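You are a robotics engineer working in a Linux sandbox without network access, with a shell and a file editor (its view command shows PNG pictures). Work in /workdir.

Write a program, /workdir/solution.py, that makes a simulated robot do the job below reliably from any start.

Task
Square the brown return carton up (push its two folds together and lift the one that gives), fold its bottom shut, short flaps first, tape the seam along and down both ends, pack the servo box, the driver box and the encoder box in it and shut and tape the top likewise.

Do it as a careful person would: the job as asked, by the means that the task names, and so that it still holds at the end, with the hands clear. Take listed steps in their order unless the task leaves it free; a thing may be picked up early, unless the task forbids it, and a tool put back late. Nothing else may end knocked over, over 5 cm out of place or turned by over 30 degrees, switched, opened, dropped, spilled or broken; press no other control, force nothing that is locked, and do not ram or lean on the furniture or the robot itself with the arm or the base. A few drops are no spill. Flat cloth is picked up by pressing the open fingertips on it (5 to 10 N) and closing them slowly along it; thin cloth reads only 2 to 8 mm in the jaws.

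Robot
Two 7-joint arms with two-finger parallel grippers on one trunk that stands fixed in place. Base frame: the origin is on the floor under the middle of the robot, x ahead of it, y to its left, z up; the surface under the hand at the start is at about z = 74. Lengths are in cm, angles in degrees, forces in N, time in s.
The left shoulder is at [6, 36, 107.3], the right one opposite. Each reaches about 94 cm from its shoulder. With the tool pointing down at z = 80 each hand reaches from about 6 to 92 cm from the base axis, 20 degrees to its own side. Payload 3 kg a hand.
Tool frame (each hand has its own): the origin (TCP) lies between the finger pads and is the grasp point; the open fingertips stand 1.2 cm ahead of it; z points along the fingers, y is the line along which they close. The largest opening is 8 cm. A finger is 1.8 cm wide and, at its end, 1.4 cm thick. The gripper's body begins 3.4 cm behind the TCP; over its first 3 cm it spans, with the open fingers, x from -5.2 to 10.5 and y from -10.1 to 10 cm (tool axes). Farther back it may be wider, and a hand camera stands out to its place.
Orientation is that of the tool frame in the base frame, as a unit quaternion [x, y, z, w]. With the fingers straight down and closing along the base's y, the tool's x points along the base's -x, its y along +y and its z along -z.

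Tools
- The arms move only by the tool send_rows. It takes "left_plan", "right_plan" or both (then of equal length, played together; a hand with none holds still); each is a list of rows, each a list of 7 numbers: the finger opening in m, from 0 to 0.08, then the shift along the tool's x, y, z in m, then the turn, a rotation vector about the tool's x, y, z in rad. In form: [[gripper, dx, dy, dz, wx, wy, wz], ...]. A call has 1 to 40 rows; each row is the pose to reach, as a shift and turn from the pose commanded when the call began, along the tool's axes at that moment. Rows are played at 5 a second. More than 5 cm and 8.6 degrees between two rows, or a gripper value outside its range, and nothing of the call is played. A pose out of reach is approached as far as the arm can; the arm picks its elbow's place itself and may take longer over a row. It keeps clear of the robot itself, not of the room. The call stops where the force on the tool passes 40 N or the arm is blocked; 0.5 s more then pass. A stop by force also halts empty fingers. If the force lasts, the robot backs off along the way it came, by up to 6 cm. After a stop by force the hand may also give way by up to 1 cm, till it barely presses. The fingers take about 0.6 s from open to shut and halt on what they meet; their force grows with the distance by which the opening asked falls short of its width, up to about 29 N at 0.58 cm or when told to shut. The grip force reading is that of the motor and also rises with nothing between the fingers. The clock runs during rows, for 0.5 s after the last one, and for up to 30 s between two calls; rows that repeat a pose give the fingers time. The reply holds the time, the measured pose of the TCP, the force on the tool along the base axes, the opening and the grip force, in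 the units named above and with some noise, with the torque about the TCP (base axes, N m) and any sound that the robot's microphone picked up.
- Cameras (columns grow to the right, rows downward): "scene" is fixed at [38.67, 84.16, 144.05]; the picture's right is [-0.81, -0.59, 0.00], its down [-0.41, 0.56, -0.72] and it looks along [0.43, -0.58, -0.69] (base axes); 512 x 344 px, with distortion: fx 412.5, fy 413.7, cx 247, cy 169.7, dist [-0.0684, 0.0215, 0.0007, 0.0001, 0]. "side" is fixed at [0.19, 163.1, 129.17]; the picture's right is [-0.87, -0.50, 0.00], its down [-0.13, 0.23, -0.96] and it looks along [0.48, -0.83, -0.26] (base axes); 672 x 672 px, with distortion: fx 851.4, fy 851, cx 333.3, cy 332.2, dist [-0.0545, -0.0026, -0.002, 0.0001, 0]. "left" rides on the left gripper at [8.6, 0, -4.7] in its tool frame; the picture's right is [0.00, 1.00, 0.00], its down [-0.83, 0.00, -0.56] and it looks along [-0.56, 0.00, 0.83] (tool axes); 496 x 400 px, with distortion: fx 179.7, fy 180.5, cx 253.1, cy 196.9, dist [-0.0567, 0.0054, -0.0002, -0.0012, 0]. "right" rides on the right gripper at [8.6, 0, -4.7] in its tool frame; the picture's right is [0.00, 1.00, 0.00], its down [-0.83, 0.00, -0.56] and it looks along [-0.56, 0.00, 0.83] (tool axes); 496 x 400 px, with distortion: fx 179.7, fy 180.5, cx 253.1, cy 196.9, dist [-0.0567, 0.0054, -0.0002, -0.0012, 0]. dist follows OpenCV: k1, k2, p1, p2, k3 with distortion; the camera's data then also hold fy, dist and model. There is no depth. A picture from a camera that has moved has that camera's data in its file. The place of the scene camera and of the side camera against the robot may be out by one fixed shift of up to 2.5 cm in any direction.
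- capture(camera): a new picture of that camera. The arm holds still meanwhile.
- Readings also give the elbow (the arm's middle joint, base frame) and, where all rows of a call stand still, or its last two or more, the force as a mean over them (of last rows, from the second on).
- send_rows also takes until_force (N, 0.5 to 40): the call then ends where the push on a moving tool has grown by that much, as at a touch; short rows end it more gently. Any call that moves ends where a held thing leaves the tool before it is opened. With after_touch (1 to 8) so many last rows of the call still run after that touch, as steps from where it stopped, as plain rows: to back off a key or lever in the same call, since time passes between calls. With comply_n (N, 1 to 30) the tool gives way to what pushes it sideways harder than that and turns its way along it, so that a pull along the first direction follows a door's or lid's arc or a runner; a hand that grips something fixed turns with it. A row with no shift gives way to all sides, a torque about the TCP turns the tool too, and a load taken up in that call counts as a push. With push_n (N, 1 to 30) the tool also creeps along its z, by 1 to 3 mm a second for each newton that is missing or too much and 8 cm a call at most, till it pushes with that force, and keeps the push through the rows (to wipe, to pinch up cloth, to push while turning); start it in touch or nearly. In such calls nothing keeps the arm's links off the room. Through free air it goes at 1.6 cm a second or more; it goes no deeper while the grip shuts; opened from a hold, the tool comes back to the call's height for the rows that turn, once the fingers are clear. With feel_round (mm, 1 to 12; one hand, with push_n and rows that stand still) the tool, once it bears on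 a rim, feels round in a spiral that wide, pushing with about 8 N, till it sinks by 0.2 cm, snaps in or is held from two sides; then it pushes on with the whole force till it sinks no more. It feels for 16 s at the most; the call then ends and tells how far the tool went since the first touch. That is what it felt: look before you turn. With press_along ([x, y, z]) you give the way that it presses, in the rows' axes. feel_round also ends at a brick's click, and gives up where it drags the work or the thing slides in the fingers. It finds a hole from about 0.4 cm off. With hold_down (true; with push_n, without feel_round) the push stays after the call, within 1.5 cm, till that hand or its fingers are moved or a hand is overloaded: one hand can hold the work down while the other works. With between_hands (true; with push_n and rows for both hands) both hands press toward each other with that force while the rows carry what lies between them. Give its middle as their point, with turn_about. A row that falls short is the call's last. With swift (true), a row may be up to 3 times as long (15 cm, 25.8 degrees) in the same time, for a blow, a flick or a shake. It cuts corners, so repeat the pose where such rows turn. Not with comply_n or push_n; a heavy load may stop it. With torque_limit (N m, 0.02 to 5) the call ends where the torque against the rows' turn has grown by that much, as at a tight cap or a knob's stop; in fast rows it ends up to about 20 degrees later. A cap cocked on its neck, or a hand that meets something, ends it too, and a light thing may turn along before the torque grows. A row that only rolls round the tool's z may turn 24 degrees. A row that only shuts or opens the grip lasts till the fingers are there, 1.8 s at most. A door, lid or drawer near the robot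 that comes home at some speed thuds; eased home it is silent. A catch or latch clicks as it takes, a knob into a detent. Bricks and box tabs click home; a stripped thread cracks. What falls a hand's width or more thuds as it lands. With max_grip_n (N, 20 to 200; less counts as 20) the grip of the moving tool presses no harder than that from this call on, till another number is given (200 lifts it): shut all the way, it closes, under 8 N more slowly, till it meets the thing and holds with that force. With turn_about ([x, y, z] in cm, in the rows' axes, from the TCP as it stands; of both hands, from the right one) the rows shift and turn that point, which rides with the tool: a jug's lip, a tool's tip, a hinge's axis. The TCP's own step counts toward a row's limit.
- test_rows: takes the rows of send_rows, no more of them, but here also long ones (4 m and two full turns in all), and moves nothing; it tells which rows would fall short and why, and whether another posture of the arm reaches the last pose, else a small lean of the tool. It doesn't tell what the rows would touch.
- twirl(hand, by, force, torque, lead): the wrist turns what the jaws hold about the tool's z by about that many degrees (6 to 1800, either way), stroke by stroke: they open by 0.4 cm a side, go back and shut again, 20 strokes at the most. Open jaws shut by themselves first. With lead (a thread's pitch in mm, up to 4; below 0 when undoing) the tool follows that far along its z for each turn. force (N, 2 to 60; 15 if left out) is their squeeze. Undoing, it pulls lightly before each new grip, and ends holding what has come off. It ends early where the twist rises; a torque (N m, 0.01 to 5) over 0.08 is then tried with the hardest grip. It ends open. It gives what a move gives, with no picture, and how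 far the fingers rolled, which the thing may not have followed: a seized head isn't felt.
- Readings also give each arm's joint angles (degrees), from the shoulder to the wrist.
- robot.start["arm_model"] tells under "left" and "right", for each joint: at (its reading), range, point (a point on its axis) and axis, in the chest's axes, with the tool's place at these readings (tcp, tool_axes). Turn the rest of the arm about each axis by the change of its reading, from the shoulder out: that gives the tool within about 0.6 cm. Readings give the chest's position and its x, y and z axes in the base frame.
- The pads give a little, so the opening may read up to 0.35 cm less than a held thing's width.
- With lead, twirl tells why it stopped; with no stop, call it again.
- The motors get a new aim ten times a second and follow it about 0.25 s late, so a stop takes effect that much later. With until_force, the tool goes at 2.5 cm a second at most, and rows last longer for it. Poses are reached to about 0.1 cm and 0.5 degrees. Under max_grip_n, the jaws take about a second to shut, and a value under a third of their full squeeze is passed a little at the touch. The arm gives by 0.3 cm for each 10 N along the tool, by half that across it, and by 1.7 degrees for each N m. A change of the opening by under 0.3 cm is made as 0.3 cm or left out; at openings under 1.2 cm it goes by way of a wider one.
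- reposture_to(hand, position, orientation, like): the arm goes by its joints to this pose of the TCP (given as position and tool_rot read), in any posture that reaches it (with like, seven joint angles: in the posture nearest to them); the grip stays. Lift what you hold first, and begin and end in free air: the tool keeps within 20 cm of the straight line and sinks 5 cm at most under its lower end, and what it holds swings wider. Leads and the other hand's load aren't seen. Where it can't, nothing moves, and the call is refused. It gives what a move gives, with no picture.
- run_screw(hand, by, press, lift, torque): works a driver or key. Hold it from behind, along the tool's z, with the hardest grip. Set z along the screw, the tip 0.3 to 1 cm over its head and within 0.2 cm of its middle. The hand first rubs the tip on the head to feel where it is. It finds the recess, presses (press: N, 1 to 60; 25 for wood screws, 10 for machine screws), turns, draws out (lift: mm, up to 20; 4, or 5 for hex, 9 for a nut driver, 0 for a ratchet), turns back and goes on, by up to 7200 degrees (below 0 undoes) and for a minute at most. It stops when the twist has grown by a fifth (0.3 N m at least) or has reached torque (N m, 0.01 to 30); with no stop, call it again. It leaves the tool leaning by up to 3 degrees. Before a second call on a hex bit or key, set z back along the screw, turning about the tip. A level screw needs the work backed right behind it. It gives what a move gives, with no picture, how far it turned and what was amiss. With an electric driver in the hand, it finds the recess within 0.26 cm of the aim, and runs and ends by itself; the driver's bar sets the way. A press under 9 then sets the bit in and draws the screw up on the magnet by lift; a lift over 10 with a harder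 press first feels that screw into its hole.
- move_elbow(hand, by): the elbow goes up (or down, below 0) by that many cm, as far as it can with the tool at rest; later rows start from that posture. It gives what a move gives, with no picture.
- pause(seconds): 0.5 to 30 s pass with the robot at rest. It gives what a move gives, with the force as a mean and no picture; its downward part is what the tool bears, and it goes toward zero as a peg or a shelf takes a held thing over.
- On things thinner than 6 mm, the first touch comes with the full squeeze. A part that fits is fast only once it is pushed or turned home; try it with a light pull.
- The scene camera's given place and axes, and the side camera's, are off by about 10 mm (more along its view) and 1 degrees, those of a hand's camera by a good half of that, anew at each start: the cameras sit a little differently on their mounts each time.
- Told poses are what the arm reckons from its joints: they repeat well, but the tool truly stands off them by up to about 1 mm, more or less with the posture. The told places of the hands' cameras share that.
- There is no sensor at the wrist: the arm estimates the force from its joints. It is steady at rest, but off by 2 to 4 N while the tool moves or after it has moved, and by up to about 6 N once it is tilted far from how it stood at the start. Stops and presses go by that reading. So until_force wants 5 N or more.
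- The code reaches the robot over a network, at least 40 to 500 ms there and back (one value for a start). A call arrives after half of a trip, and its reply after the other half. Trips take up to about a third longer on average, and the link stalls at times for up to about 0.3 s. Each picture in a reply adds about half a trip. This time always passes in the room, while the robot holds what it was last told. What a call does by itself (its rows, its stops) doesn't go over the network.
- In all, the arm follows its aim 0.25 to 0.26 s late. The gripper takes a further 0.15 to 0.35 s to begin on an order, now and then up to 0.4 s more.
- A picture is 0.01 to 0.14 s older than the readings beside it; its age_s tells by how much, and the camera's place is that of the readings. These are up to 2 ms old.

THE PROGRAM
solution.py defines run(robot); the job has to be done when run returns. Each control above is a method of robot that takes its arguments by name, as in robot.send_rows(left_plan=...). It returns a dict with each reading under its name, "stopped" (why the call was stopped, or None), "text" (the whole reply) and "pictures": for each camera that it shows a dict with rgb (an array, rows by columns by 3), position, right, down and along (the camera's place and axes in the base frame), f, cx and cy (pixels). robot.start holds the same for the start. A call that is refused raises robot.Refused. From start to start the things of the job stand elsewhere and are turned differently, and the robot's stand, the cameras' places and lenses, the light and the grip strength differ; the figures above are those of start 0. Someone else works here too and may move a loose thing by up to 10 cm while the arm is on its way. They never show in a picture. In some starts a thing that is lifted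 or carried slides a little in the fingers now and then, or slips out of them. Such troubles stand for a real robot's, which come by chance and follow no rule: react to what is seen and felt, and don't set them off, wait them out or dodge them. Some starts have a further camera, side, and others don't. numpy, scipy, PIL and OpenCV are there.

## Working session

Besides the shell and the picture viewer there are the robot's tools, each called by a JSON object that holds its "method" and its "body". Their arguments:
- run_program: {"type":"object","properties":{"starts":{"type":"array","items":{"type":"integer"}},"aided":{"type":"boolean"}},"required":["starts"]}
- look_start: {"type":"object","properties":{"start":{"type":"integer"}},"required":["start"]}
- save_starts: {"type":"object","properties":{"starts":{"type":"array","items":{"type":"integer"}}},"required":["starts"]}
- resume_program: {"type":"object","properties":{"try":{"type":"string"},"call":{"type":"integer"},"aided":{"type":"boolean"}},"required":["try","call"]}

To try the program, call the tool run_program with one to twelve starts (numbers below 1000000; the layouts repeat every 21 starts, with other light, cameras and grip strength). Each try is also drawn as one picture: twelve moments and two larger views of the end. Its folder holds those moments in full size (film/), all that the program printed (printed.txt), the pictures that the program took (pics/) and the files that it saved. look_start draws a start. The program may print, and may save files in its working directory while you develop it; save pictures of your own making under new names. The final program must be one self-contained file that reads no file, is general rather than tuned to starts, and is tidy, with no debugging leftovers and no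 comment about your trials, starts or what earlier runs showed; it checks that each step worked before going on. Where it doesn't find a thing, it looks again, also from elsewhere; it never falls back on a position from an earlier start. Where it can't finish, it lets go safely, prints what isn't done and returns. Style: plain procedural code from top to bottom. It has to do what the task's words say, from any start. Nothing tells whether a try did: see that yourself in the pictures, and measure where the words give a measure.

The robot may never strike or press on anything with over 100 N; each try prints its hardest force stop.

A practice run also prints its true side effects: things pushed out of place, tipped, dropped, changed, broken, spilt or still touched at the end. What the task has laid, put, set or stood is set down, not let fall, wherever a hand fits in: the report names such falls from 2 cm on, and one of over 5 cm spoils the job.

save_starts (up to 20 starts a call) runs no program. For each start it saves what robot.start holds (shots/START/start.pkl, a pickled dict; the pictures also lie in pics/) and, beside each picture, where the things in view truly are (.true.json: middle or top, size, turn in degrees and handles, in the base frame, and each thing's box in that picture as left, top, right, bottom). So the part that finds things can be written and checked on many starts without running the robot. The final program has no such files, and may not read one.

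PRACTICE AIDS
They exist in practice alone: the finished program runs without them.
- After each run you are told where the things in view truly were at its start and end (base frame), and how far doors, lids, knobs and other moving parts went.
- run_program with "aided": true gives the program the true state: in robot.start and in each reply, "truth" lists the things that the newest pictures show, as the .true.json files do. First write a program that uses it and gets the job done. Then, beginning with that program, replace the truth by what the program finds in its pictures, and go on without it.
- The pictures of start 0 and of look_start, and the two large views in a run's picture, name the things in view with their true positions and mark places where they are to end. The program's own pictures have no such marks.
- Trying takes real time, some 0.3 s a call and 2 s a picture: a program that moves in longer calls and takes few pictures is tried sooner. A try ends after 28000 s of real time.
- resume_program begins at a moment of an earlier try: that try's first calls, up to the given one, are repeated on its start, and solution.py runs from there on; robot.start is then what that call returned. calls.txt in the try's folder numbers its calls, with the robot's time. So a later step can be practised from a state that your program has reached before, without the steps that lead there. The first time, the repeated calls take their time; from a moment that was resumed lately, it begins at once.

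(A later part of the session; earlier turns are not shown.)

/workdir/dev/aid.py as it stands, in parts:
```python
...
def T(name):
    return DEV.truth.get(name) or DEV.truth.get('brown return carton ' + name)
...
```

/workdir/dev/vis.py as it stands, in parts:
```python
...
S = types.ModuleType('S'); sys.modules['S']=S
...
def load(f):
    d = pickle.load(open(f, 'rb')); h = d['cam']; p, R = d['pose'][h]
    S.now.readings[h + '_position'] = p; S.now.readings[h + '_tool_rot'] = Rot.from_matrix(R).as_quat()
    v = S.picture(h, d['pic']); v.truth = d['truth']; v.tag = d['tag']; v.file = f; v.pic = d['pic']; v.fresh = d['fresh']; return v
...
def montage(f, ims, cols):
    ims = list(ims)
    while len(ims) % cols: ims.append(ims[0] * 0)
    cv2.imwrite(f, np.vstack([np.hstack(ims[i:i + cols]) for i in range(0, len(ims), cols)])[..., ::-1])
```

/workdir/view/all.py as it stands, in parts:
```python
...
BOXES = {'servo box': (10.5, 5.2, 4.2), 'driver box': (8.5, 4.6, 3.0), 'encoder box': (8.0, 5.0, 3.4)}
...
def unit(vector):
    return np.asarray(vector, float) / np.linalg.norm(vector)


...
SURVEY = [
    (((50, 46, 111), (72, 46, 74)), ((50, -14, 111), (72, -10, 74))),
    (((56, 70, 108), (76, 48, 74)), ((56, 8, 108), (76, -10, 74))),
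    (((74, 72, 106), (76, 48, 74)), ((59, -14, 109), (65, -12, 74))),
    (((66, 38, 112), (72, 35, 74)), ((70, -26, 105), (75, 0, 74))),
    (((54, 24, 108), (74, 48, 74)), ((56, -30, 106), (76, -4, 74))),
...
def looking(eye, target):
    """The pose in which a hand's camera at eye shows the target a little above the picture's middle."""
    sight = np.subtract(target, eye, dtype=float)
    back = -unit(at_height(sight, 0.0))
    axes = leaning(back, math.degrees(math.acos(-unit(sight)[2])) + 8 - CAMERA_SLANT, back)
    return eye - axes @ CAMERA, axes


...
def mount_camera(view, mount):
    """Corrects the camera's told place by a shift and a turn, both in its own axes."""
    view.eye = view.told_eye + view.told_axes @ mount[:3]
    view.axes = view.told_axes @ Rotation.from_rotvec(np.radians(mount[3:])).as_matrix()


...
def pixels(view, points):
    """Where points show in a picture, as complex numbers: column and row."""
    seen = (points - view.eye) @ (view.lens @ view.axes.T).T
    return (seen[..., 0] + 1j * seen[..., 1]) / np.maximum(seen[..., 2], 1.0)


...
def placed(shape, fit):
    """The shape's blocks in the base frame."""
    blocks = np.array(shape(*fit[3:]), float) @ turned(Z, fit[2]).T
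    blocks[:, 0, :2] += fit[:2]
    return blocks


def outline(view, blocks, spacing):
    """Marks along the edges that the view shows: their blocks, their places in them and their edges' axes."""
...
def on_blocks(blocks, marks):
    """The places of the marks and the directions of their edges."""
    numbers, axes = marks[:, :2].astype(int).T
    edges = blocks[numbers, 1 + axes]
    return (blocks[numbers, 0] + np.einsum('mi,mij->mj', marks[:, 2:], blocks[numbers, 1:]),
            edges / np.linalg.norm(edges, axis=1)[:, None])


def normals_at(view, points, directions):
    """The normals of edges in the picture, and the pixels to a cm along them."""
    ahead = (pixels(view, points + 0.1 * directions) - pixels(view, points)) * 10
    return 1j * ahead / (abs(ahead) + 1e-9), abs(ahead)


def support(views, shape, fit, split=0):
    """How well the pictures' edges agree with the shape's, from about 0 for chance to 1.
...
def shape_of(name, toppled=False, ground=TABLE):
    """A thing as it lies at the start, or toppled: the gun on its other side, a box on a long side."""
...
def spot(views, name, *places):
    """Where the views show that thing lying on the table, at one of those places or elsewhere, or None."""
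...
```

View /tmp/v.png

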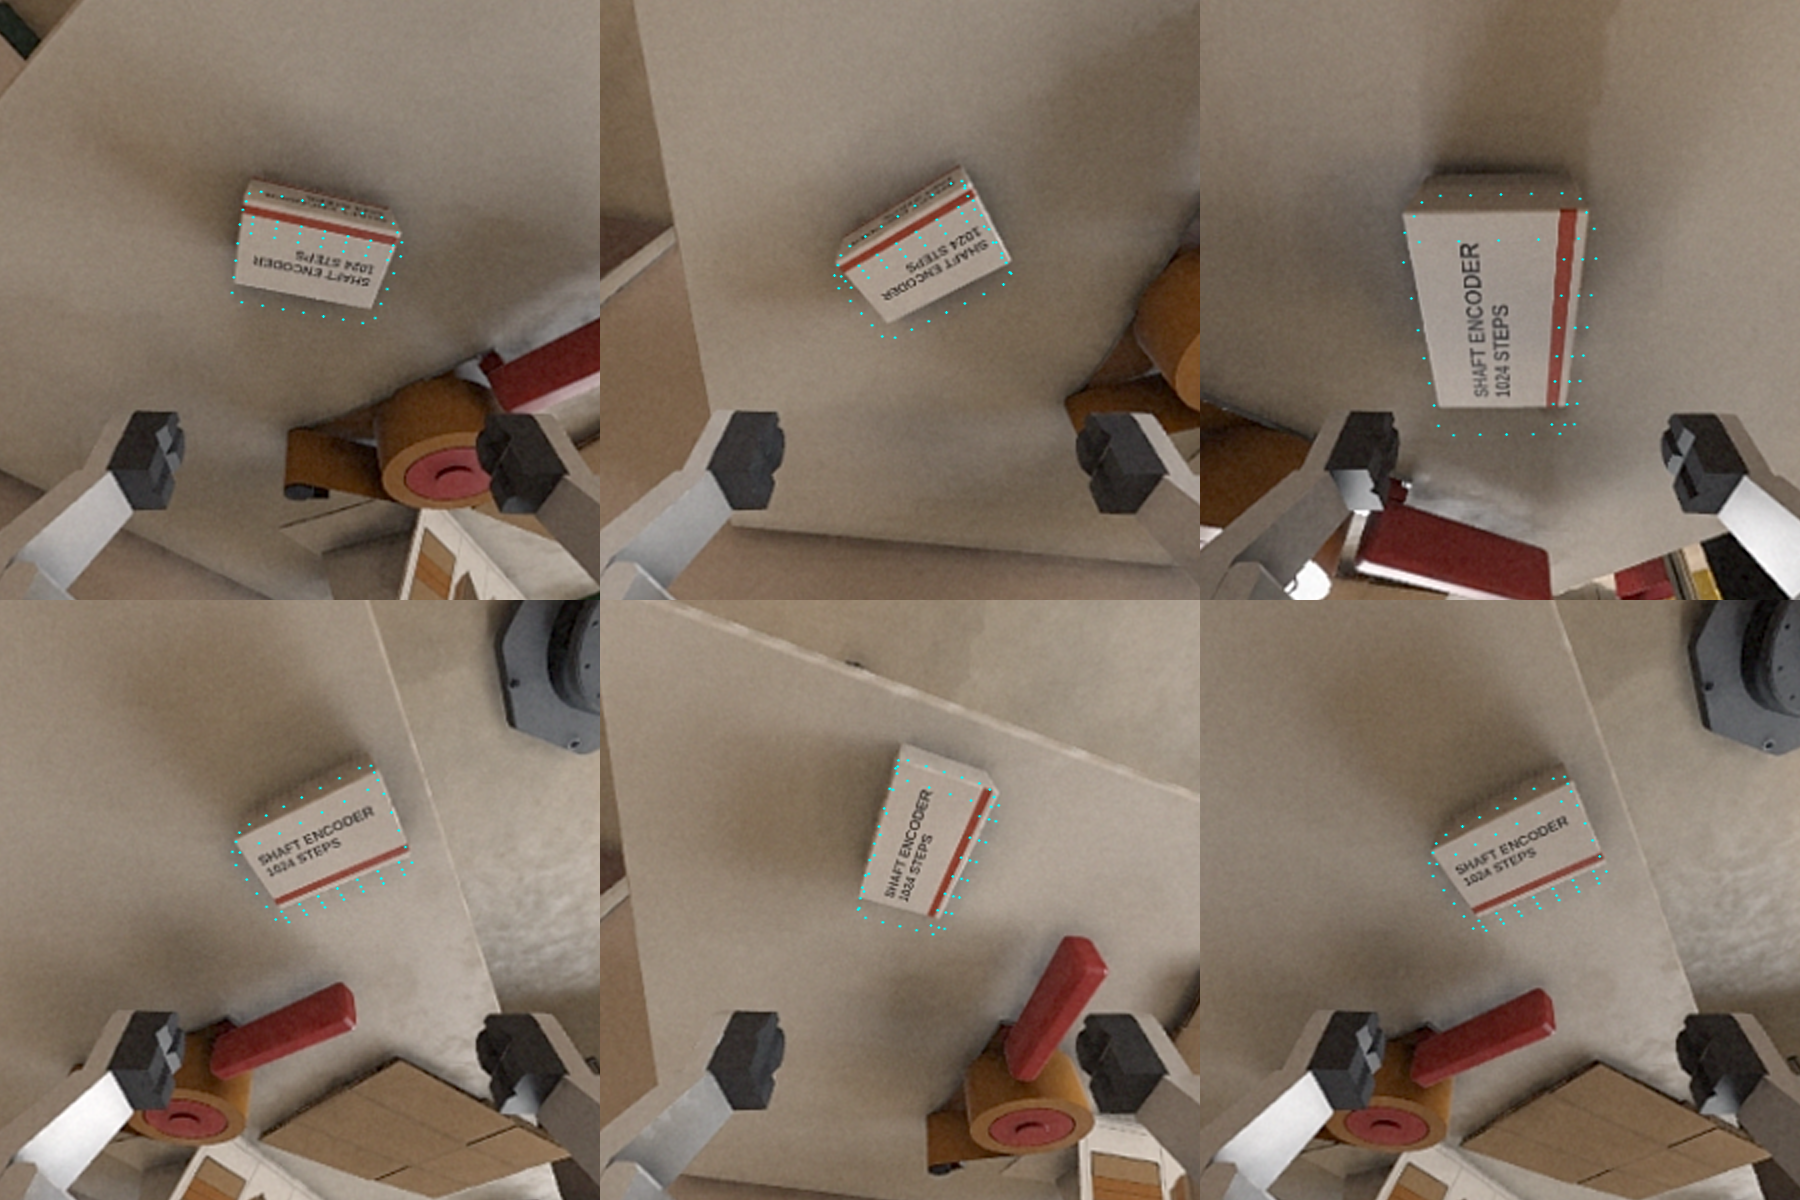

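```bash
cd /workdir && cat > dev/cal.py <<'EOF'
exec(open('/workdir/dev/vis.py').read())
import itertools
from scipy.optimize import least_squares
def pairs_of(views, ratio=0.8):
    sift = cv2.SIFT_create(nfeatures=1500, contrastThreshold=0.012, enable_precise_upscale=True)
    marks = []
    for view in views:
        grey = cv2.normalize(np.sqrt(np.maximum(view.rgb.mean(axis=2), 0)), None, 0, 255, cv2.NORM_MINMAX, cv2.CV_8U)
        spots, looks = sift.detectAndCompute(grey, view.clear.astype(np.uint8))
        rays = np.array([(*spot.pt, 1.0) for spot in spots]) @ np.linalg.inv(view.lens).T
        marks.append((rays / np.linalg.norm(rays, axis=1)[:, None], looks))
    pairs = []
    for i, j in itertools.combinations(range(len(views)), 2):
        nearest = cv2.BFMatcher().knnMatch(marks[i][1], marks[j][1], 2)
        matches = [(best.queryIdx, best.trainIdx) for best, other in nearest if best.distance < ratio * other.distance]
        first, second = np.array(matches, int).reshape(-1, 2).T
        pairs.append((views[i], marks[i][0][first], views[j], marks[j][0][second]))
    return pairs
def misses(views, pairs, mount):
    for view in views: S.mount_camera(view, mount)
    errors = []
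    for one, rays, other, other_rays in pairs:
        base, a, b = S.unit(other.eye - one.eye), rays @ one.axes.T, other_rays @ other.axes.T
        errors.append(np.cross(a, b) @ base * one.lens[0, 0] / np.sqrt(2.0001 - (a @ base) ** 2 - (b @ base) ** 2))
    return np.concatenate(errors)
def solve(views, pairs, mount=None, scales=(4.0, 3.0, 2.0, 1.3, 0.8, 0.5, 0.3), verbose=False):
    mount = np.zeros(6) if mount is None else np.array(mount, float)
    for scale in scales:
        likely = abs(misses(views, pairs, mount)) < 3 * scale
        r = least_squares(lambda mount: np.r_[misses(views, pairs, mount)[likely], 0.3 * mount], mount, loss='cauchy', f_scale=scale); mount = r.x
        if verbose: print('   ', scale, mount, likely.sum(), np.sum(abs(misses(views, pairs, mount)) < 0.6))
    return mount, r
EOF
cat > dev/t.py <<'EOF'
exec(open('/workdir/dev/cal.py').read())
fs=sorted(glob.glob('runs/105_start241/look_*survey_right*'))
for k in range(0,min(len(fs),24),6):
    vs=[load(f) for f in fs[k:k+6]]; P=pairs_of(vs)
    m,r=solve(vs,P,verbose=k==0)
    print(k,m,[len(p[1]) for p in P], np.sum(abs(misses(vs,P,m))<0.6), np.sqrt(np.diag(np.linalg.inv(r.jac.T@r.jac)))*0.25)
    if k==0:
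        for y in (-0.3,0.3,0.8):
            m2,r=solve(vs,P,m+[0,y+0.75,0,0,0,0],scales=(0.8,0.5,0.3)); print('  from',y,m2,np.sum(abs(misses(vs,P,m2))<0.6))
EOF
python3 dev/t.py
```

```text
    4.0 [-0.18 -0.28  0.15 -0.71 -0.74 -0.61] 331 127
    3.0 [-0.38 -0.34  0.18 -0.51 -0.75 -0.22] 317 142
    2.0 [-0.52 -0.59  0.14 -0.35 -0.83  0.34] 292 145
    1.3 [-0.66 -0.68  0.2  -0.26 -0.81  0.56] 271 137
    0.8 [-0.69 -0.7   0.33 -0.27 -0.76  0.54] 247 143
    0.5 [-0.65 -0.75  0.46 -0.32 -0.8   0.51] 210 141
    0.3 [-0.62 -0.75  0.53 -0.35 -0.79  0.5 ] 176 141
0 [-0.62 -0.75  0.53 -0.35 -0.79  0.5 ] [31, 58, 33, 32, 49, 52, 42, 40, 51, 22, 28, 27, 92, 44, 64] 141 [0.06 0.1  0.06 0.08 0.1  0.09]
  from -0.3 [-0.63 -0.73  0.53 -0.35 -0.78  0.49] 140
  from 0.3 [-0.47  0.02  0.25 -0.26 -0.7   0.01] 150
  from 0.8 [-0.47  0.02  0.25 -0.26 -0.7   0.01] 150
6 [-0.45  0.45  0.3  -0.09 -0.78  0.04] [34, 58, 31, 49, 36, 48, 38, 36, 42, 24, 43, 25, 69, 40, 50] 136 [0.07 0.06 0.07 0.08 0.1  0.08]
12 [-0.68  0.31  0.21  0.11 -0.47 -0.03] [44, 66, 30, 32, 50, 38, 27, 23, 31, 27, 26, 26, 87, 45, 74] 137 [0.07 0.06 0.06 0.12 0.09 0.07]
18 [-0.42  0.49  0.13 -0.13 -0.84 -0.12] [33, 48, 25, 36, 56, 35, 33, 28, 47, 29, 35, 25, 65, 50, 53] 152 [0.05 0.06 0.03 0.08 0.07 0.08]
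```

```bash
cd /workdir && cat > dev/t.py <<'EOF'
exec(open('/workdir/dev/vis.py').read())
ims=[]
for run,h in (('105_start241','right'),('105_start237','right'),('105_start237','left'),('105_start235','right'),('098_start200','right'),('098_start217','right')):
    fs=sorted(glob.glob('runs/%s/look_*'%run)); m=pickle.load(open(fs[14],'rb'))['mount'][h]
    vs=[load(f) for f in fs[:12] if h in f]
    d=pickle.load(open(vs[0].file,'rb')); p,R=d['pose'][h]
    print(run,h,m,'told',R.T@(vs[0].told_eye-p),vs[0].lens[[0,1,0,1],[0,1,2,2]])
    med=np.median([v.rgb for v in vs],axis=0)
    im=cv2.resize(np.clip(255*(np.maximum(med,0)/255)**0.6,0,255).astype(np.uint8)[200:400,100:400],None,fx=3,fy=3,interpolation=cv2.INTER_CUBIC)
    v=vs[0]; S.mount_camera(v,m)
    pts=np.array([p+R@[x,y,z] for x in (-0.9,0.9) for y in (-4,4,-5.4,5.4) for z in (1.2,-1)])
    for z in S.pixels(v,pts): cv2.circle(im,(int((z.real-100+.5)*3),int((z.imag-200+.5)*3)),3,(0,255,255),-1)
    ims.append(im)
montage('/tmp/v.png',ims,2)
EOF
python3 dev/t.py
```

```text
105_start241 right [-0.62 -0.75  0.53 -0.35 -0.79  0.5 ] told [ 8.66  0.1  -4.77] [179.7 180.5 253.1 196.9]
105_start237 right [ 0.83  1.04 -0.04 -0.21 -0.34  0.12] told [ 8.87  0.19 -4.7 ] [179.7 180.5 253.1 196.9]
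105_start237 left [ 0.22  0.22  0.3  -0.42  0.36  0.48] told [ 8.66  0.01 -4.68] [179.7 180.5 253.1 196.9]
105_start235 right [-0.17  0.29  0.5  -0.15  0.15 -0.71] told [ 8.58  0.06 -4.77] [179.7 180.5 253.1 196.9]
098_start200 right [-0.18 -0.44 -1.62 -1.03  0.15  0.11] told [ 8.59  0.   -4.57] [179.7 180.5 253.1 196.9]
098_start217 right [-0.06  0.54  1.63 -0.25  0.31 -0.09] told [ 8.51 -0.17 -4.69] [179.7 180.5 253.1 196.9]
```

View /tmp/v.png

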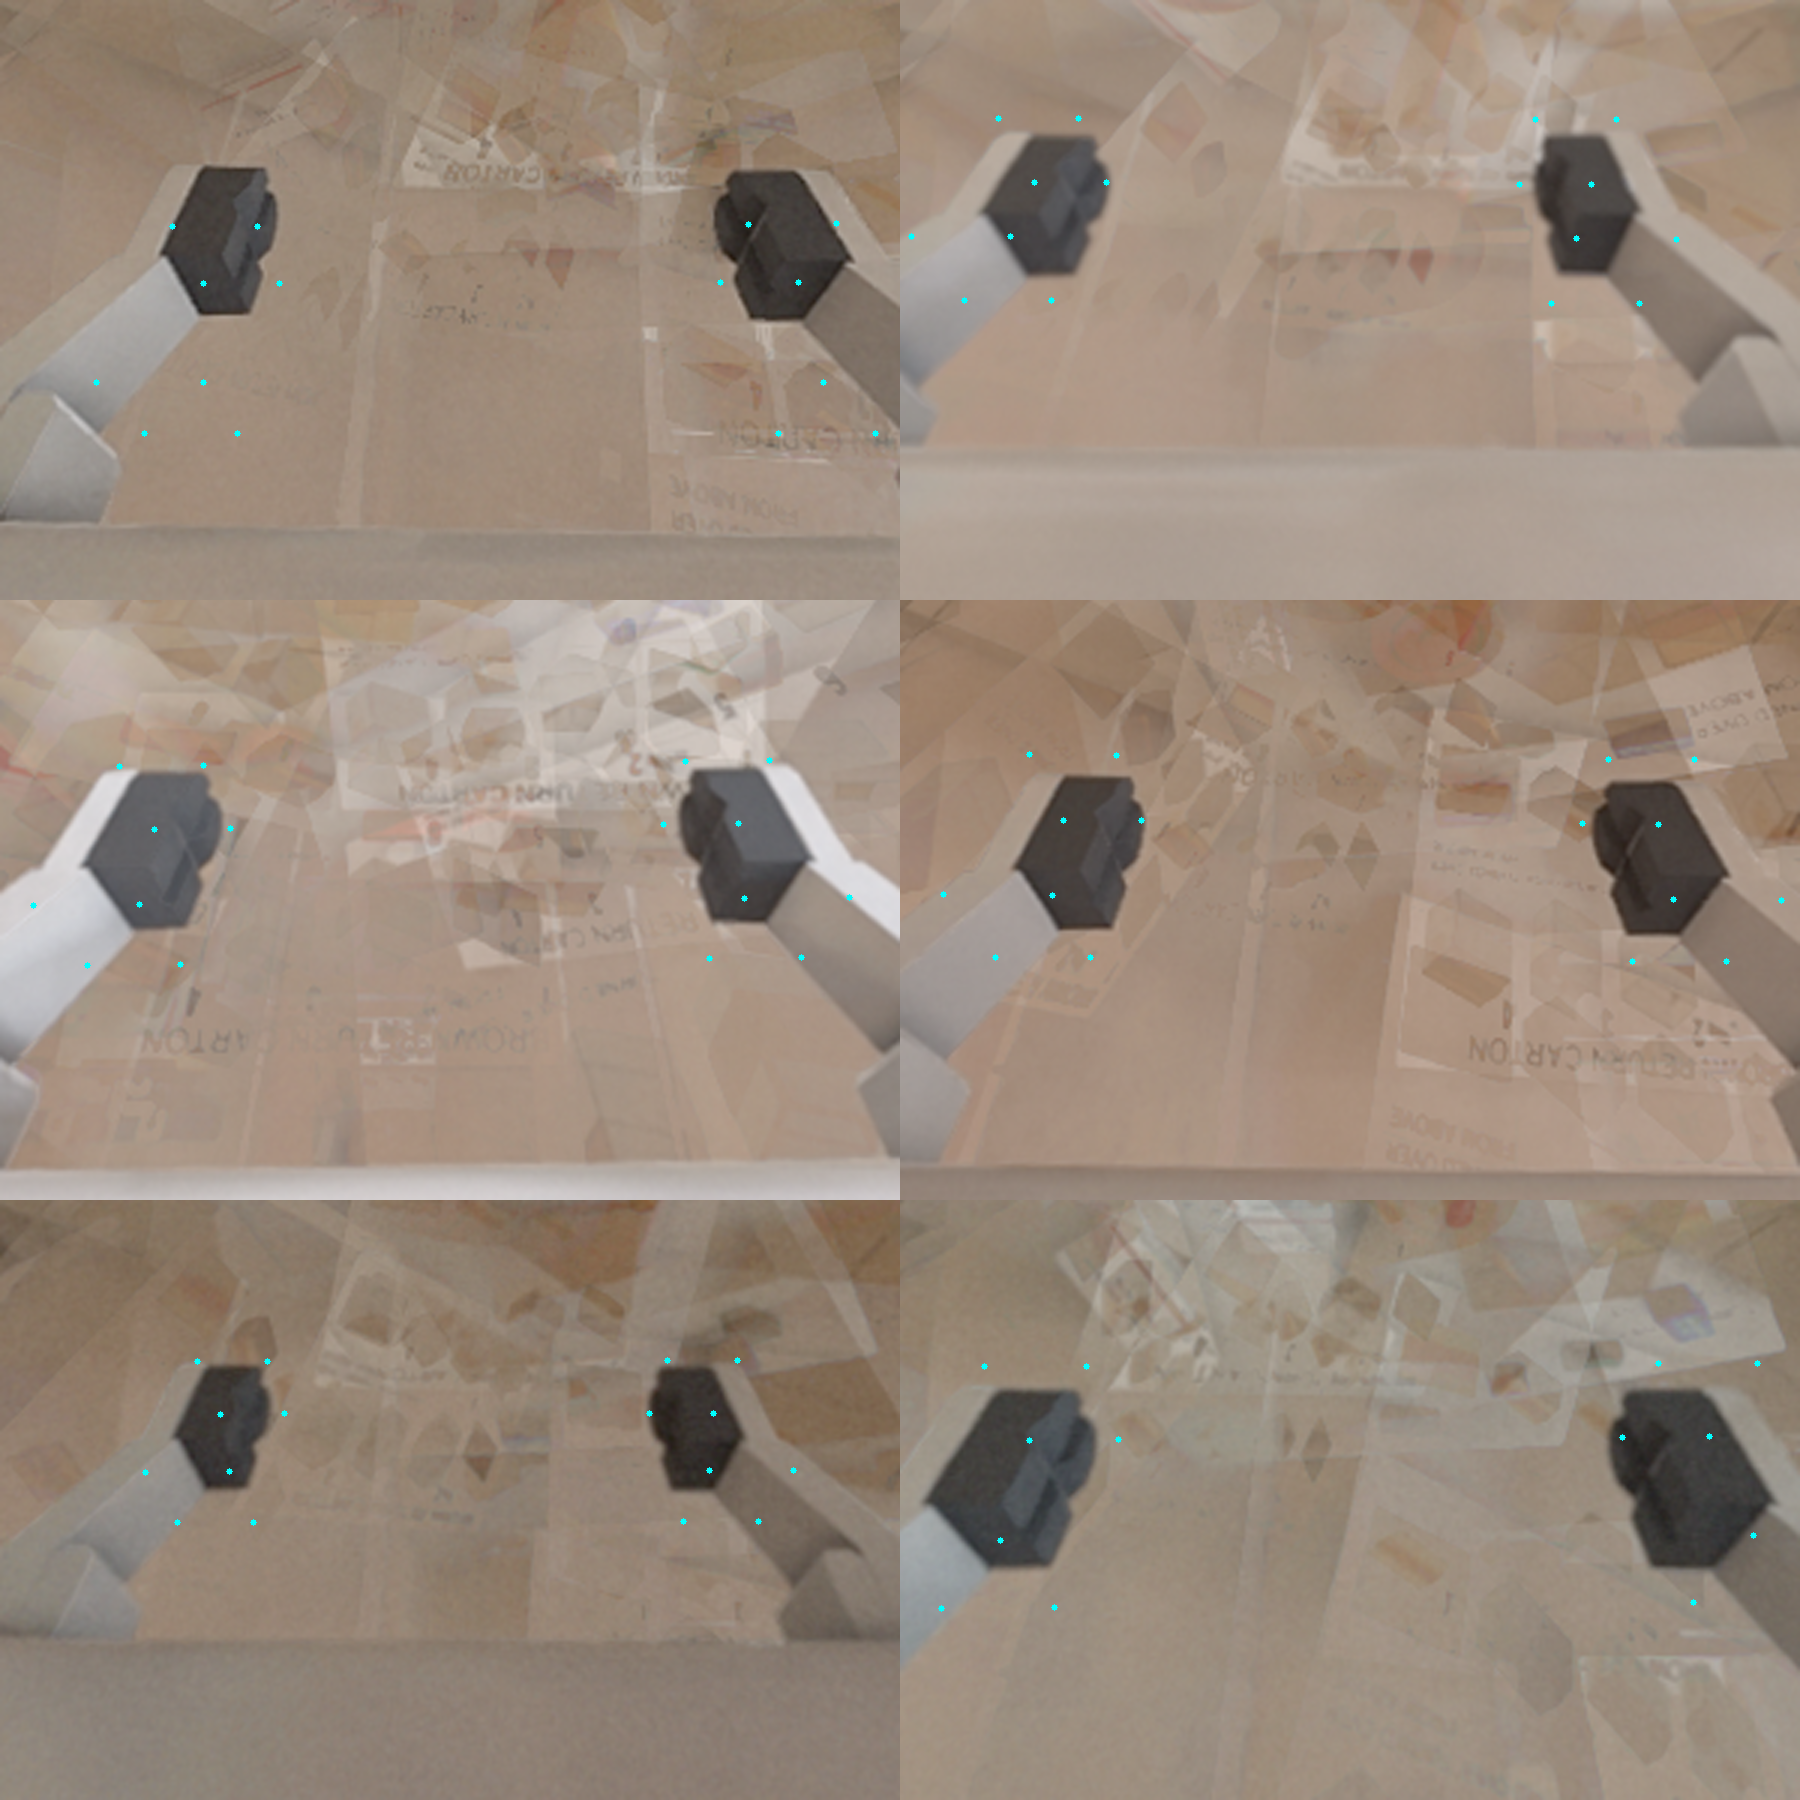

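```bash
cd /workdir && cat > dev/t.py <<'EOF'
exec(open('/workdir/dev/cal.py').read())
runs=[r for r in sorted(glob.glob('runs/09[1-9]_*')+glob.glob('runs/10[0-9]_*')) if os.path.exists(r+'/look_014_'+os.path.basename((glob.glob(r+'/look_014_*') or ['look_014_x'])[0])[9:]) and os.path.exists(r+'/look_012_survey_right.pkl') and os.path.exists(r+'/look_001_survey_left.pkl')]
print(len(runs))
D=[];E=[]
for r in runs[-40:]:
    row=[];e=[]
    for k,f in enumerate(sorted(glob.glob(r+'/look_*'))[:12]):
        d=pickle.load(open(f,'rb')); h=d['cam']; p,R=d['pose'][h]; pic=d['pic']
        eye,target=S.SURVEY[k//2][k%2]; pc,Rc=S.looking(eye,target)
        row.append((np.linalg.norm(p+R@S.CAMERA-np.array(eye)), np.linalg.norm(np.array(pic['position'])-eye), np.linalg.norm(p+R@S.CAMERA-pic['position']), pic.get('age_s',0)))
    D.append(row)
D=np.array(D)
for i,n in enumerate(('reply-cmd','pic-cmd','pic-reply','age')): print(n,np.median(D[...,i],axis=0),'\n   max',D[...,i].max(axis=0))
EOF
python3 dev/t.py
```

```text
72
reply-cmd [0.08 0.07 0.1  0.08 0.08 0.07 0.07 0.07 0.07 0.09 0.08 0.06] 
   max [0.16 0.16 0.27 0.21 0.17 0.17 0.29 0.21 0.16 0.21 0.17 0.15]
pic-cmd [0.1  0.13 0.12 0.12 0.13 0.12 0.11 0.14 0.08 0.14 0.09 0.12] 
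   max [0.35 0.29 0.3  0.33 0.37 0.21 0.38 0.32 0.34 0.24 0.3  0.23]
pic-reply [0.09 0.13 0.08 0.13 0.08 0.13 0.09 0.13 0.08 0.14 0.07 0.12] 
   max [0.39 0.33 0.32 0.36 0.35 0.22 0.35 0.24 0.34 0.2  0.3  0.24]
age [0.04 0.04 0.05 0.05 0.04 0.04 0.04 0.04 0.04 0.04 0.04 0.04] 
   max [0.13 0.12 0.12 0.12 0.12 0.12 0.12 0.12 0.12 0.11 0.12 0.12]
```

```bash
cd /workdir && cat > dev/pads.py <<'EOF'
exec(open('/workdir/dev/cal.py').read())
runs=[r for r in sorted(glob.glob('runs/0[89][0-9]_*')+glob.glob('runs/1[0-9][0-9]_*')) if len(glob.glob(r+'/look_*'))>14 and os.path.exists(r+'/look_012_survey_right.pkl') and os.path.exists(r+'/look_001_survey_left.pkl')]
runs=list({r.split('start')[-1]:r for r in runs}.values())
def pads(views):
    grey = np.median([view.colour[..., 0] for view in views], axis=0)[220:350, 100:400]
    level = (np.percentile(grey, 2) + np.median(grey)) / 2
    _, lab, stats, middles = cv2.connectedComponentsWithStats(cv2.morphologyEx((grey < level).astype(np.uint8), cv2.MORPH_OPEN, np.ones((5, 5))))
    two = sorted(1 + np.argsort(-stats[1:, 4])[:2], key=lambda i: middles[i, 0])
    return (middles[two] + [100, 220]) @ [1, 1j], stats[two, 4], np.median(grey) - np.percentile(grey, 2), grey, np.isin(lab, two)
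EOF
cat > dev/t.py <<'EOF'
exec(open('/workdir/dev/pads.py').read())
out={}
for r in runs:
    fs=sorted(glob.glob(r+'/look_*'))
    for h in S.HANDS:
        vs=[load(f) for f in fs[:12] if h in f]
        P=pairs_of(vs); m,_=solve(vs,P)
        c,a,con,grey,mask=pads(vs)
        out[r,h]=dict(m=m,c=c,a=a,con=con,lens=vs[0].lens,grey=grey.astype(np.float16),mask=mask,
          P=[(vs.index(p[0]) if 0 else [i for i,v in enumerate(vs) if v is p[0]][0],p[1],[i for i,v in enumerate(vs) if v is p[2]][0],p[3]) for p in P],
          V=[(v.told_eye,v.told_axes) for v in vs])
pickle.dump(out,open('dev/pads.pkl','wb')); print(len(out))
EOF
time python3 dev/t.py
```

```text
192
real	2m15.199s
user	2m29.495s
sys	0m11.643s
```

```bash
cd /workdir && cat > dev/t.py <<'EOF'
exec(open('/workdir/dev/pads.py').read())
O=pickle.load(open('dev/pads.pkl','rb')); K=list(O)
def proj(o,m,P):
    R=Rot.from_rotvec(np.radians(m[3:])).as_matrix(); pts=np.array([P[:3],P[3:]])
    s=(pts-m[:3])@R@o['lens'].T; return (s[:,0]+1j*s[:,1])/s[:,2]
def res(P):
    e=np.array([proj(O[k],O[k]['m'],P)-O[k]['c'] for k in K]); return np.c_[e.real,e.imag]
r=least_squares(lambda P:res(P).ravel(),[-4.3,4.5,9.5,4.3,4.5,9.5],loss='cauchy',f_scale=1.5); print(r.x)
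e=res(r.x); print('mad',np.median(abs(e),axis=0))
for i in np.argsort(-abs(e).max(axis=1))[:16]: print(K[i],e[i],O[K[i]]['a'],round(O[K[i]]['con'],2),O[K[i]]['m'])
print('contrast',np.percentile([O[k]['con'] for k in K],[0,5,50,100]),'area',np.percentile([O[k]['a'] for k in K],[0,5,50,95,100]))
print('c',np.percentile([O[k]['c'].real for k in K],[0,100],axis=0),np.percentile([O[k]['c'].imag for k in K],[0,100],axis=0), {tuple(O[k]['lens'].ravel().round(1)) for k in K}.__len__())
ims=[]
for i in list(np.argsort(-abs(e).max(axis=1))[:9])+list(np.argsort([O[k]['con'] for k in K])[:9]):
    o=O[K[i]]; g=o['grey'].astype(float); im=np.repeat(np.clip((g-g.min())/(g.max()-g.min())*255,0,255).astype(np.uint8)[...,None],3,2)
    im=cv2.resize(im,None,fx=2,fy=2); cs,_=cv2.findContours(cv2.resize(o['mask'].astype(np.uint8),None,fx=2,fy=2),0,1); cv2.drawContours(im,cs,-1,(255,0,0),1); ims.append(im)
montage('/tmp/v.png',ims,3)
EOF
python3 dev/t.py
```

```text
[-4.59  4.41  9.18  4.74  4.52  9.37]
mad [1.3  1.42 1.45 1.47]
('runs/105_start241', 'right') [ 1.1   7.34 23.89 22.17] [1327 1618] 1.19 [-0.62 -0.75  0.53 -0.35 -0.79  0.5 ]
('runs/083_start127', 'right') [-2.38  0.97  9.04  8.91] [1370 1454] 1.21 [-0.05 -0.15  0.25 -0.6   0.36  0.46]
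('runs/084_start142', 'right') [-7.94  0.72  6.92  7.99] [1748 1994] 1.2 [-0.26  0.35  1.44 -0.86 -0.35 -0.65]
('runs/095_start192', 'right') [-0.22  2.36  7.76  7.02] [1292 1315] 1.12 [ 0.13 -0.08  0.01  0.22 -0.31  0.23]
('runs/084_start147', 'right') [-7.54 -0.5   7.28  7.74] [1249 1385] 1.16 [ 0.09  0.03  0.17 -0.39 -0.4   0.09]
('runs/083_start131', 'right') [-5.64 -4.02  6.67  7.  ] [1279 1472] 1.18 [-0.12 -0.3   0.08 -0.47 -0.13  0.56]
('runs/083_start129', 'right') [-2.41 -3.64  6.41  6.05] [1393 1552] 1.21 [-0.07 -0.07  0.17 -0.32 -0.4   0.43]
('runs/098_start203', 'right') [1.99 0.9  6.24 6.28] [1443 1708] 1.16 [-0.65 -0.65  0.41 -0.   -0.02 -0.17]
('runs/101_start223', 'right') [ 1.71  2.09 -6.27 -5.97] [1505 1654] 1.19 [-0.25  0.37  0.53  0.05  0.01  0.  ]
('runs/105_start235', 'left') [-0.44 -1.42 -6.23 -5.95] [1433 1638] 1.18 [-0.52  1.07  0.39  0.58  0.07 -0.2 ]
('runs/093_start177', 'left') [6.22 0.79 1.27 1.47] [1556 1463] 1.07 [ 0.19 -0.35  0.02 -0.37 -0.04 -0.37]
('runs/084_start139', 'left') [3.01 5.67 3.62 3.34] [1307 1367] 0.91 [-0.3   0.1   0.03  0.21  0.07  0.08]
('runs/091_start164', 'right') [-2.17  0.57  5.29  5.61] [1283 1423] 1.22 [-0.32 -0.05 -0.03  0.19  0.28 -0.16]
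('runs/091_start165', 'right') [-5.35 -2.06  3.97  4.12] [1286 1399] 1.19 [ 0.19 -0.4   0.    0.21 -0.07  0.2 ]
('runs/093_start168', 'right') [-1.99 -0.97  5.33  5.14] [1492 1508] 1.15 [ 0.5  -1.02  0.38 -0.32 -0.51 -0.06]
('runs/095_start199', 'right') [ 2.6   0.76 -5.32 -5.25] [1519 1818] 1.17 [-0.67  0.04  0.67 -0.15 -0.05 -0.6 ]
contrast [0.75 0.88 1.11 1.33] area [ 907.   1039.65 1419.   1896.   2370.  ]
c [[135.61 320.78]
 [194.47 374.51]] [[260.48 262.94]
 [307.89 307.15]] 1
```

View /tmp/v.png

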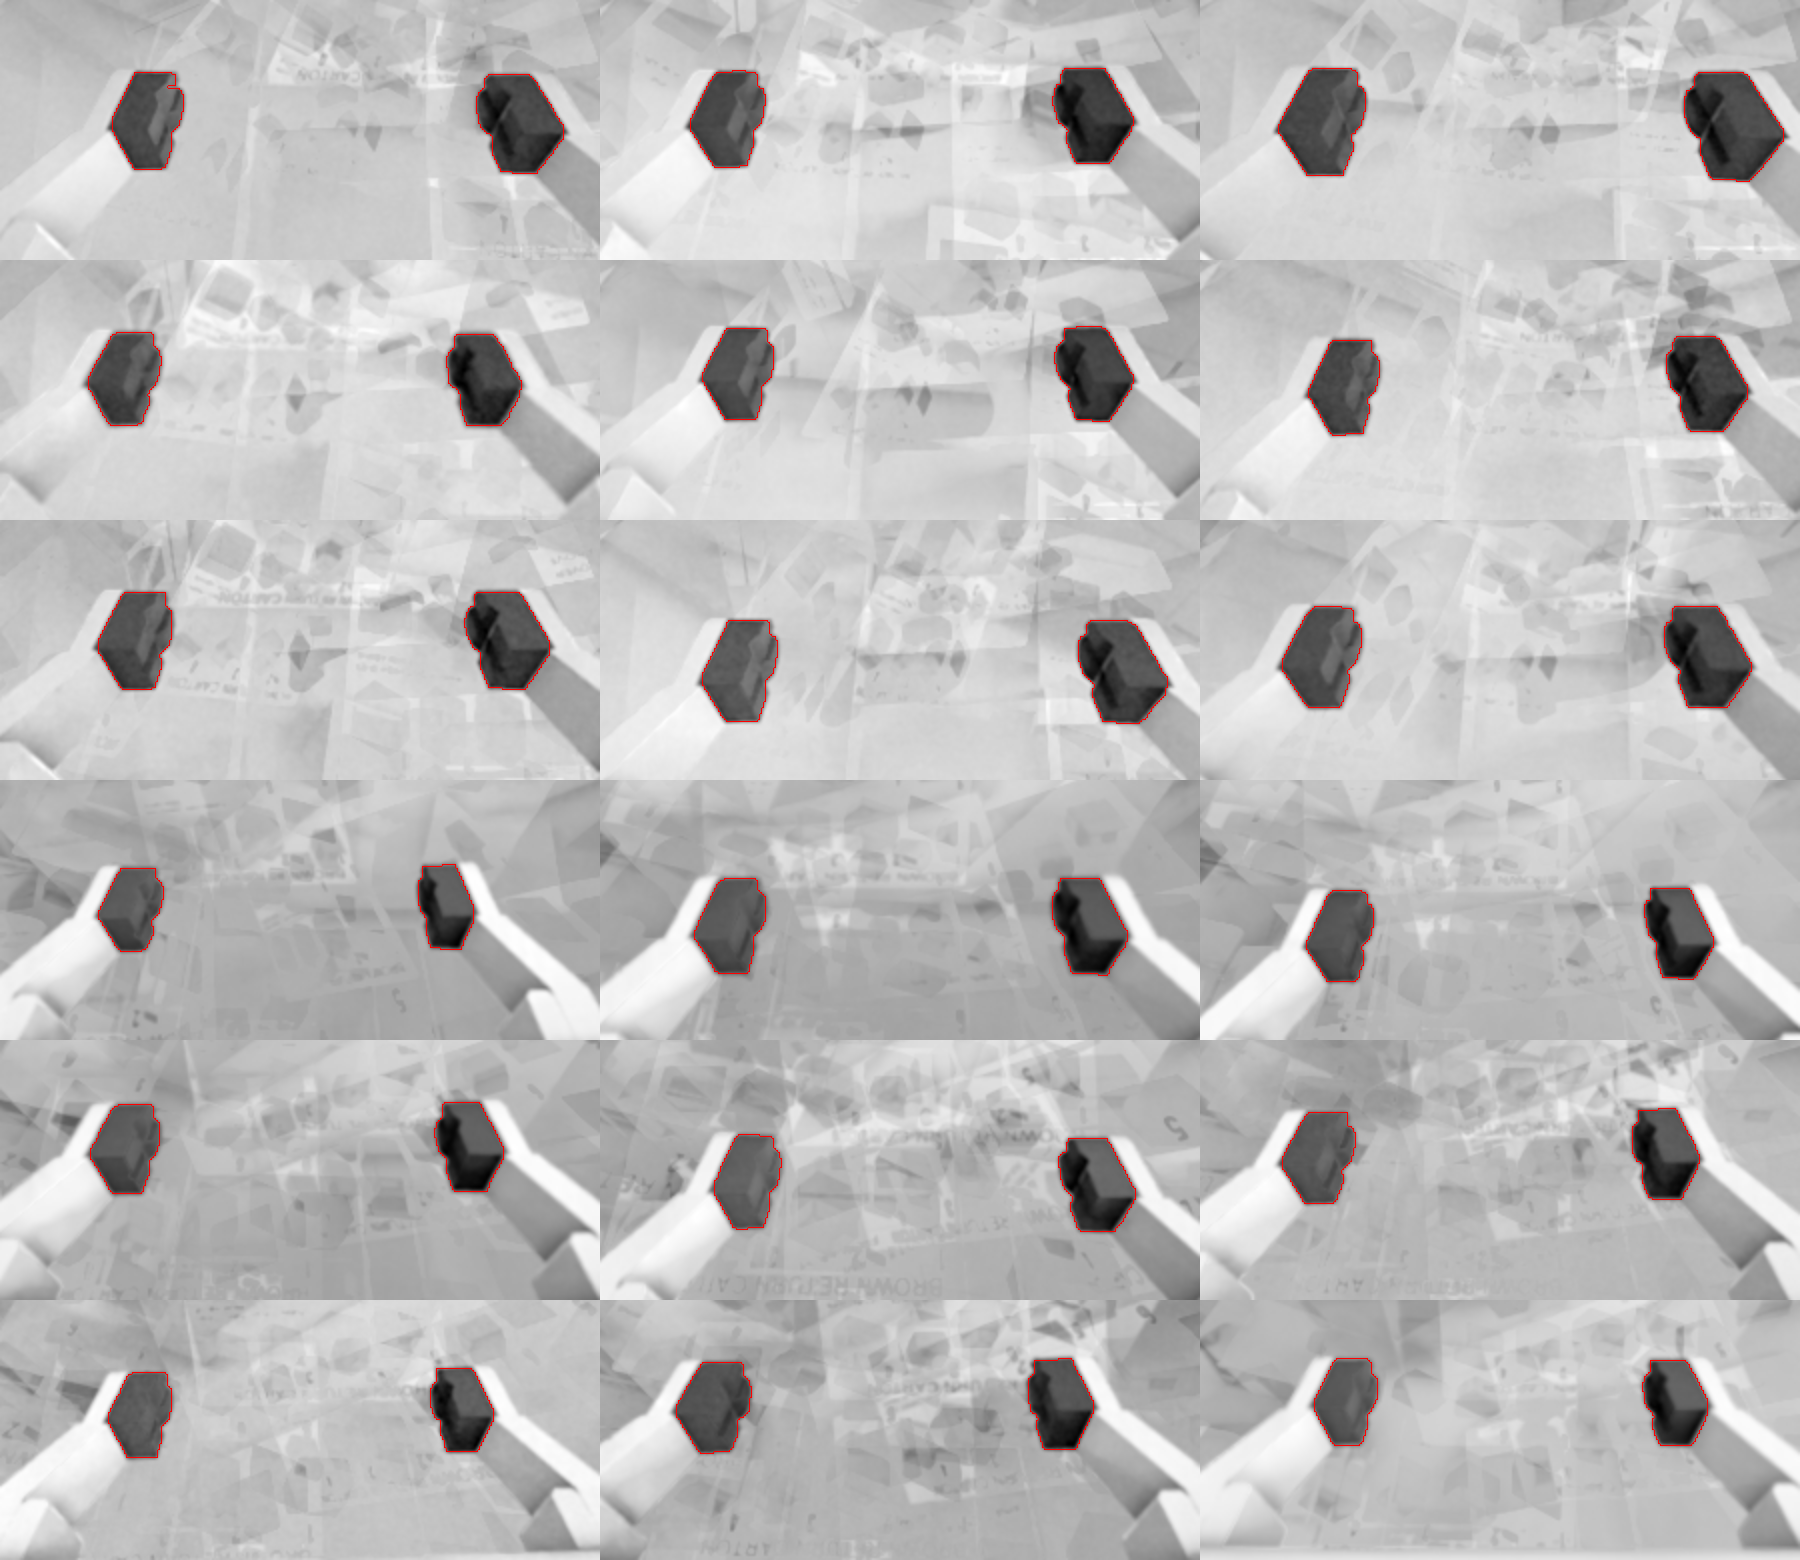

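```bash
cd /workdir && cat > dev/t.py <<'EOF'
exec(open('/workdir/dev/pads.py').read())
from scipy.ndimage import map_coordinates
O=pickle.load(open('dev/pads.pkl','rb')); K=list(O)
part=int(sys.argv[1]); T={}
def proj(o,m,P):
    R=Rot.from_rotvec(np.radians(m[3:])).as_matrix(); pts=np.array([[-P[0],P[1],P[2]],P])
    s=(pts-m[:3])@R@o['lens'].T; return (s[:,0]+1j*s[:,1])/s[:,2]
for r,h in K[part::2]:
    o=O[r,h]
    f=lambda m:(lambda e:np.r_[e.real,e.imag,(m-o['m'])*[1,1,1,10,10,10]])(proj(o,m,[4.66,4.46,9.27])-o['c'])
    m=least_squares(f,o['m']).x
    items=[]
    for fn in sorted(glob.glob(r+'/look_*_%s.pkl'%h)):
        tag=fn.split('_')[-2]
        if tag not in ('servo','driver','encoder','pre','tape'): continue
        v=load(fn); S.mount_camera(v,m)
        for n in S.BOXES:
            t=v.truth.get(n)
            if n not in v.fresh or not t or t.get('tilt') or abs(t['centre'][2]-74-S.BOXES[n][2]/2)>0.11 or np.linalg.norm(t['centre']-v.eye)>32: continue
            best=max(((S.support([v],S.shape_of(n),fit),fit) for fit in (np.r_[t['centre'][:2],t['yaw']+k] for k in (0,180))),key=lambda p:p[0])
            bl=S.placed(S.shape_of(n),best[1])
            if best[0]>0.25: items.append((v,bl))
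    if len(items)<4: continue
    for reach in (4,2.5,2):
        aims=[]; offsets=np.arange(-reach,reach+0.1,0.5)
        for v,bl in items:
            S.mount_camera(v,m); marks=S.outline(v,bl,0.6); points,dirs=S.on_blocks(bl,marks); normals,scale=S.normals_at(v,points,dirs)
            across=S.pixels(v,points)[:,None]+normals[:,None]*offsets
            edges=map_coordinates(v.edges,[across.imag,across.real],order=1); profile=np.sqrt(np.maximum((edges/normals[:,None]**2).real,0))
            b,p,a=profile[:,:-2],profile[:,1:-1],profile[:,2:]
            merit=(p>b)*(p>=a)*p/(p+0.05)*np.exp(-(offsets[1:-1]/reach)**2); best=np.arange(len(marks)),merit.argmax(axis=1)
            nudge=0.25*(a-b)[best]/np.maximum((2*p-b-a)[best],1e-9)
            aims.append((v,points,across[:,1:-1][best]+np.clip(nudge,-0.3,0.3)*normals,normals,merit[best]))
        m0=m.copy()
        def err(m):
            out=[]
            for v,pts,sp,no,w in aims:
                S.mount_camera(v,m); out.append(((S.pixels(v,pts)-sp)/no).real*w)
            return np.r_[np.concatenate(out),(m[3:]-o['m'][3:])*40]
        m=least_squares(err,m,loss='soft_l1',f_scale=0.8).x
    T[r,h]=(m,len(items))
pickle.dump(T,open('dev/truem%d.pkl'%part,'wb')); print(len(T))
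EOF
export OMP_NUM_THREADS=1 OPENBLAS_NUM_THREADS=1; (python3 dev/t.py 0 & python3 dev/t.py 1; wait)
```

```text
92
95
```

```bash
cd /workdir && cat > dev/t.py <<'EOF'
exec(open('/workdir/dev/pads.py').read())
O=pickle.load(open('dev/pads.pkl','rb')); T={**pickle.load(open('dev/truem0.pkl','rb')),**pickle.load(open('dev/truem1.pkl','rb'))}; K=list(T)
def proj(o,m,P):
    R=Rot.from_rotvec(np.radians(m[3:])).as_matrix(); pts=np.array([[-P[0],P[1],P[2]],P])
    s=(pts-m[:3])@R@o['lens'].T; return (s[:,0]+1j*s[:,1])/s[:,2]
def res(P,K):
    e=np.array([proj(O[k],T[k][0],P)-O[k]['c'] for k in K]); return np.c_[e.real,e.imag]
for h in ('left','right',''):
    KK=[k for k in K if h in k[1]]
    r=least_squares(lambda P:res(P,KK).ravel(),[4.6,4.5,9.3],loss='soft_l1'); e=res(r.x,KK); print(h,r.x,'mean',e.mean(0),'sd',e.std(0))
P=r.x
def cal(o,w,init):
    V=[types.SimpleNamespace(told_eye=e,told_axes=a,lens=o['lens']) for e,a in o['V']]
    PP=[(V[i],a,V[j],b) for i,a,j,b in o['P']]
    def pe(m): e=proj(o,m,P)-o['c']; return np.r_[e.real,e.imag]
    m=least_squares(lambda m:np.r_[pe(m),m*[0.3,0.3,0.3,2,2,2]],np.zeros(6)).x
    for scale in init:
        likely=abs(misses(V,PP,m))<3*scale
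        def f(m):
            e=misses(V,PP,m)[likely]; return np.r_[scale*np.sign(e)*np.sqrt(np.log1p((e/scale)**2)),w*scale*pe(m),0.3*m]
        m=least_squares(f,m).x
    return m,np.sum(abs(misses(V,PP,m))<0.6),abs(pe(m)).max()
def report(name,M):
    e=np.array([M[k]-T[k][0] for k in K])
    # error of a point 22 cm ahead of the lens
    d=np.linalg.norm(e[:,:3]+np.cross(np.radians(e[:,3:]),[0,-3,22]),axis=1)
    print(name,'sd',e.std(0),'mean',e.mean(0),'point err 50/90/99/max',np.percentile(d,[50,90,99,100]),K[d.argmax()])
report('old',{k:O[k]['m'] for k in K})
for w,init in ((1,(3,1.5,0.8,0.4)),(3,(3,1.5,0.8,0.4)),(10,(3,1.5,0.8,0.4)),(3,(3,1.5,0.8))):
    R={k:cal(O[k],w,init) for k in K}; report((w,init),{k:R[k][0] for k in K}); print('    inliers min',min(r[1] for r in R.values()),'pad resid max',max(r[2] for r in R.values()))
EOF
OMP_NUM_THREADS=1 python3 dev/t.py
```

```text
left [4.66 4.5  9.05] mean [-0.07 -0.14  0.32 -0.24] sd [1.41 1.46 1.53 1.46]
right [4.65 4.44 9.12] mean [-0.05 -0.04  0.09 -0.15] sd [2.32 1.42 1.24 1.18]
 [4.74 4.54 9.25] mean [-0.15 -0.04  0.13 -0.27] sd [2.   1.57 1.63 1.67]
old sd [0.11 0.15 0.14 0.06 0.16 0.16] mean [ 0.02 -0.03  0.17  0.01  0.01 -0.01] point err 50/90/99/max [0.25 0.4  0.55 1.02] ('runs/105_start241', 'right')
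(1, (3, 1.5, 0.8, 0.4)) sd [0.09 0.07 0.11 0.08 0.18 0.16] mean [-0.01  0.03  0.06  0.03  0.04 -0.02] point err 50/90/99/max [0.15 0.25 0.31 0.34] ('runs/093_start172', 'left')
    inliers min 110 pad resid max 2.850551532364136
(3, (3, 1.5, 0.8, 0.4)) sd [0.09 0.07 0.11 0.1  0.18 0.17] mean [-0.02  0.    0.01  0.01  0.05 -0.04] point err 50/90/99/max [0.13 0.22 0.26 0.32] ('runs/105_start239', 'left')
    inliers min 110 pad resid max 0.9752554810652327
(10, (3, 1.5, 0.8, 0.4)) sd [0.09 0.07 0.11 0.11 0.19 0.18] mean [-0.03 -0.01 -0.01 -0.01  0.08 -0.12] point err 50/90/99/max [0.13 0.22 0.27 0.33] ('runs/105_start239', 'left')
    inliers min 109 pad resid max 0.2761429069195742
(3, (3, 1.5, 0.8)) sd [0.09 0.07 0.11 0.11 0.18 0.17] mean [-0.02 -0.    0.    0.    0.06 -0.06] point err 50/90/99/max [0.12 0.22 0.27 0.33] ('runs/105_start239', 'left')
    inliers min 109 pad resid max 0.7015348845390577
```

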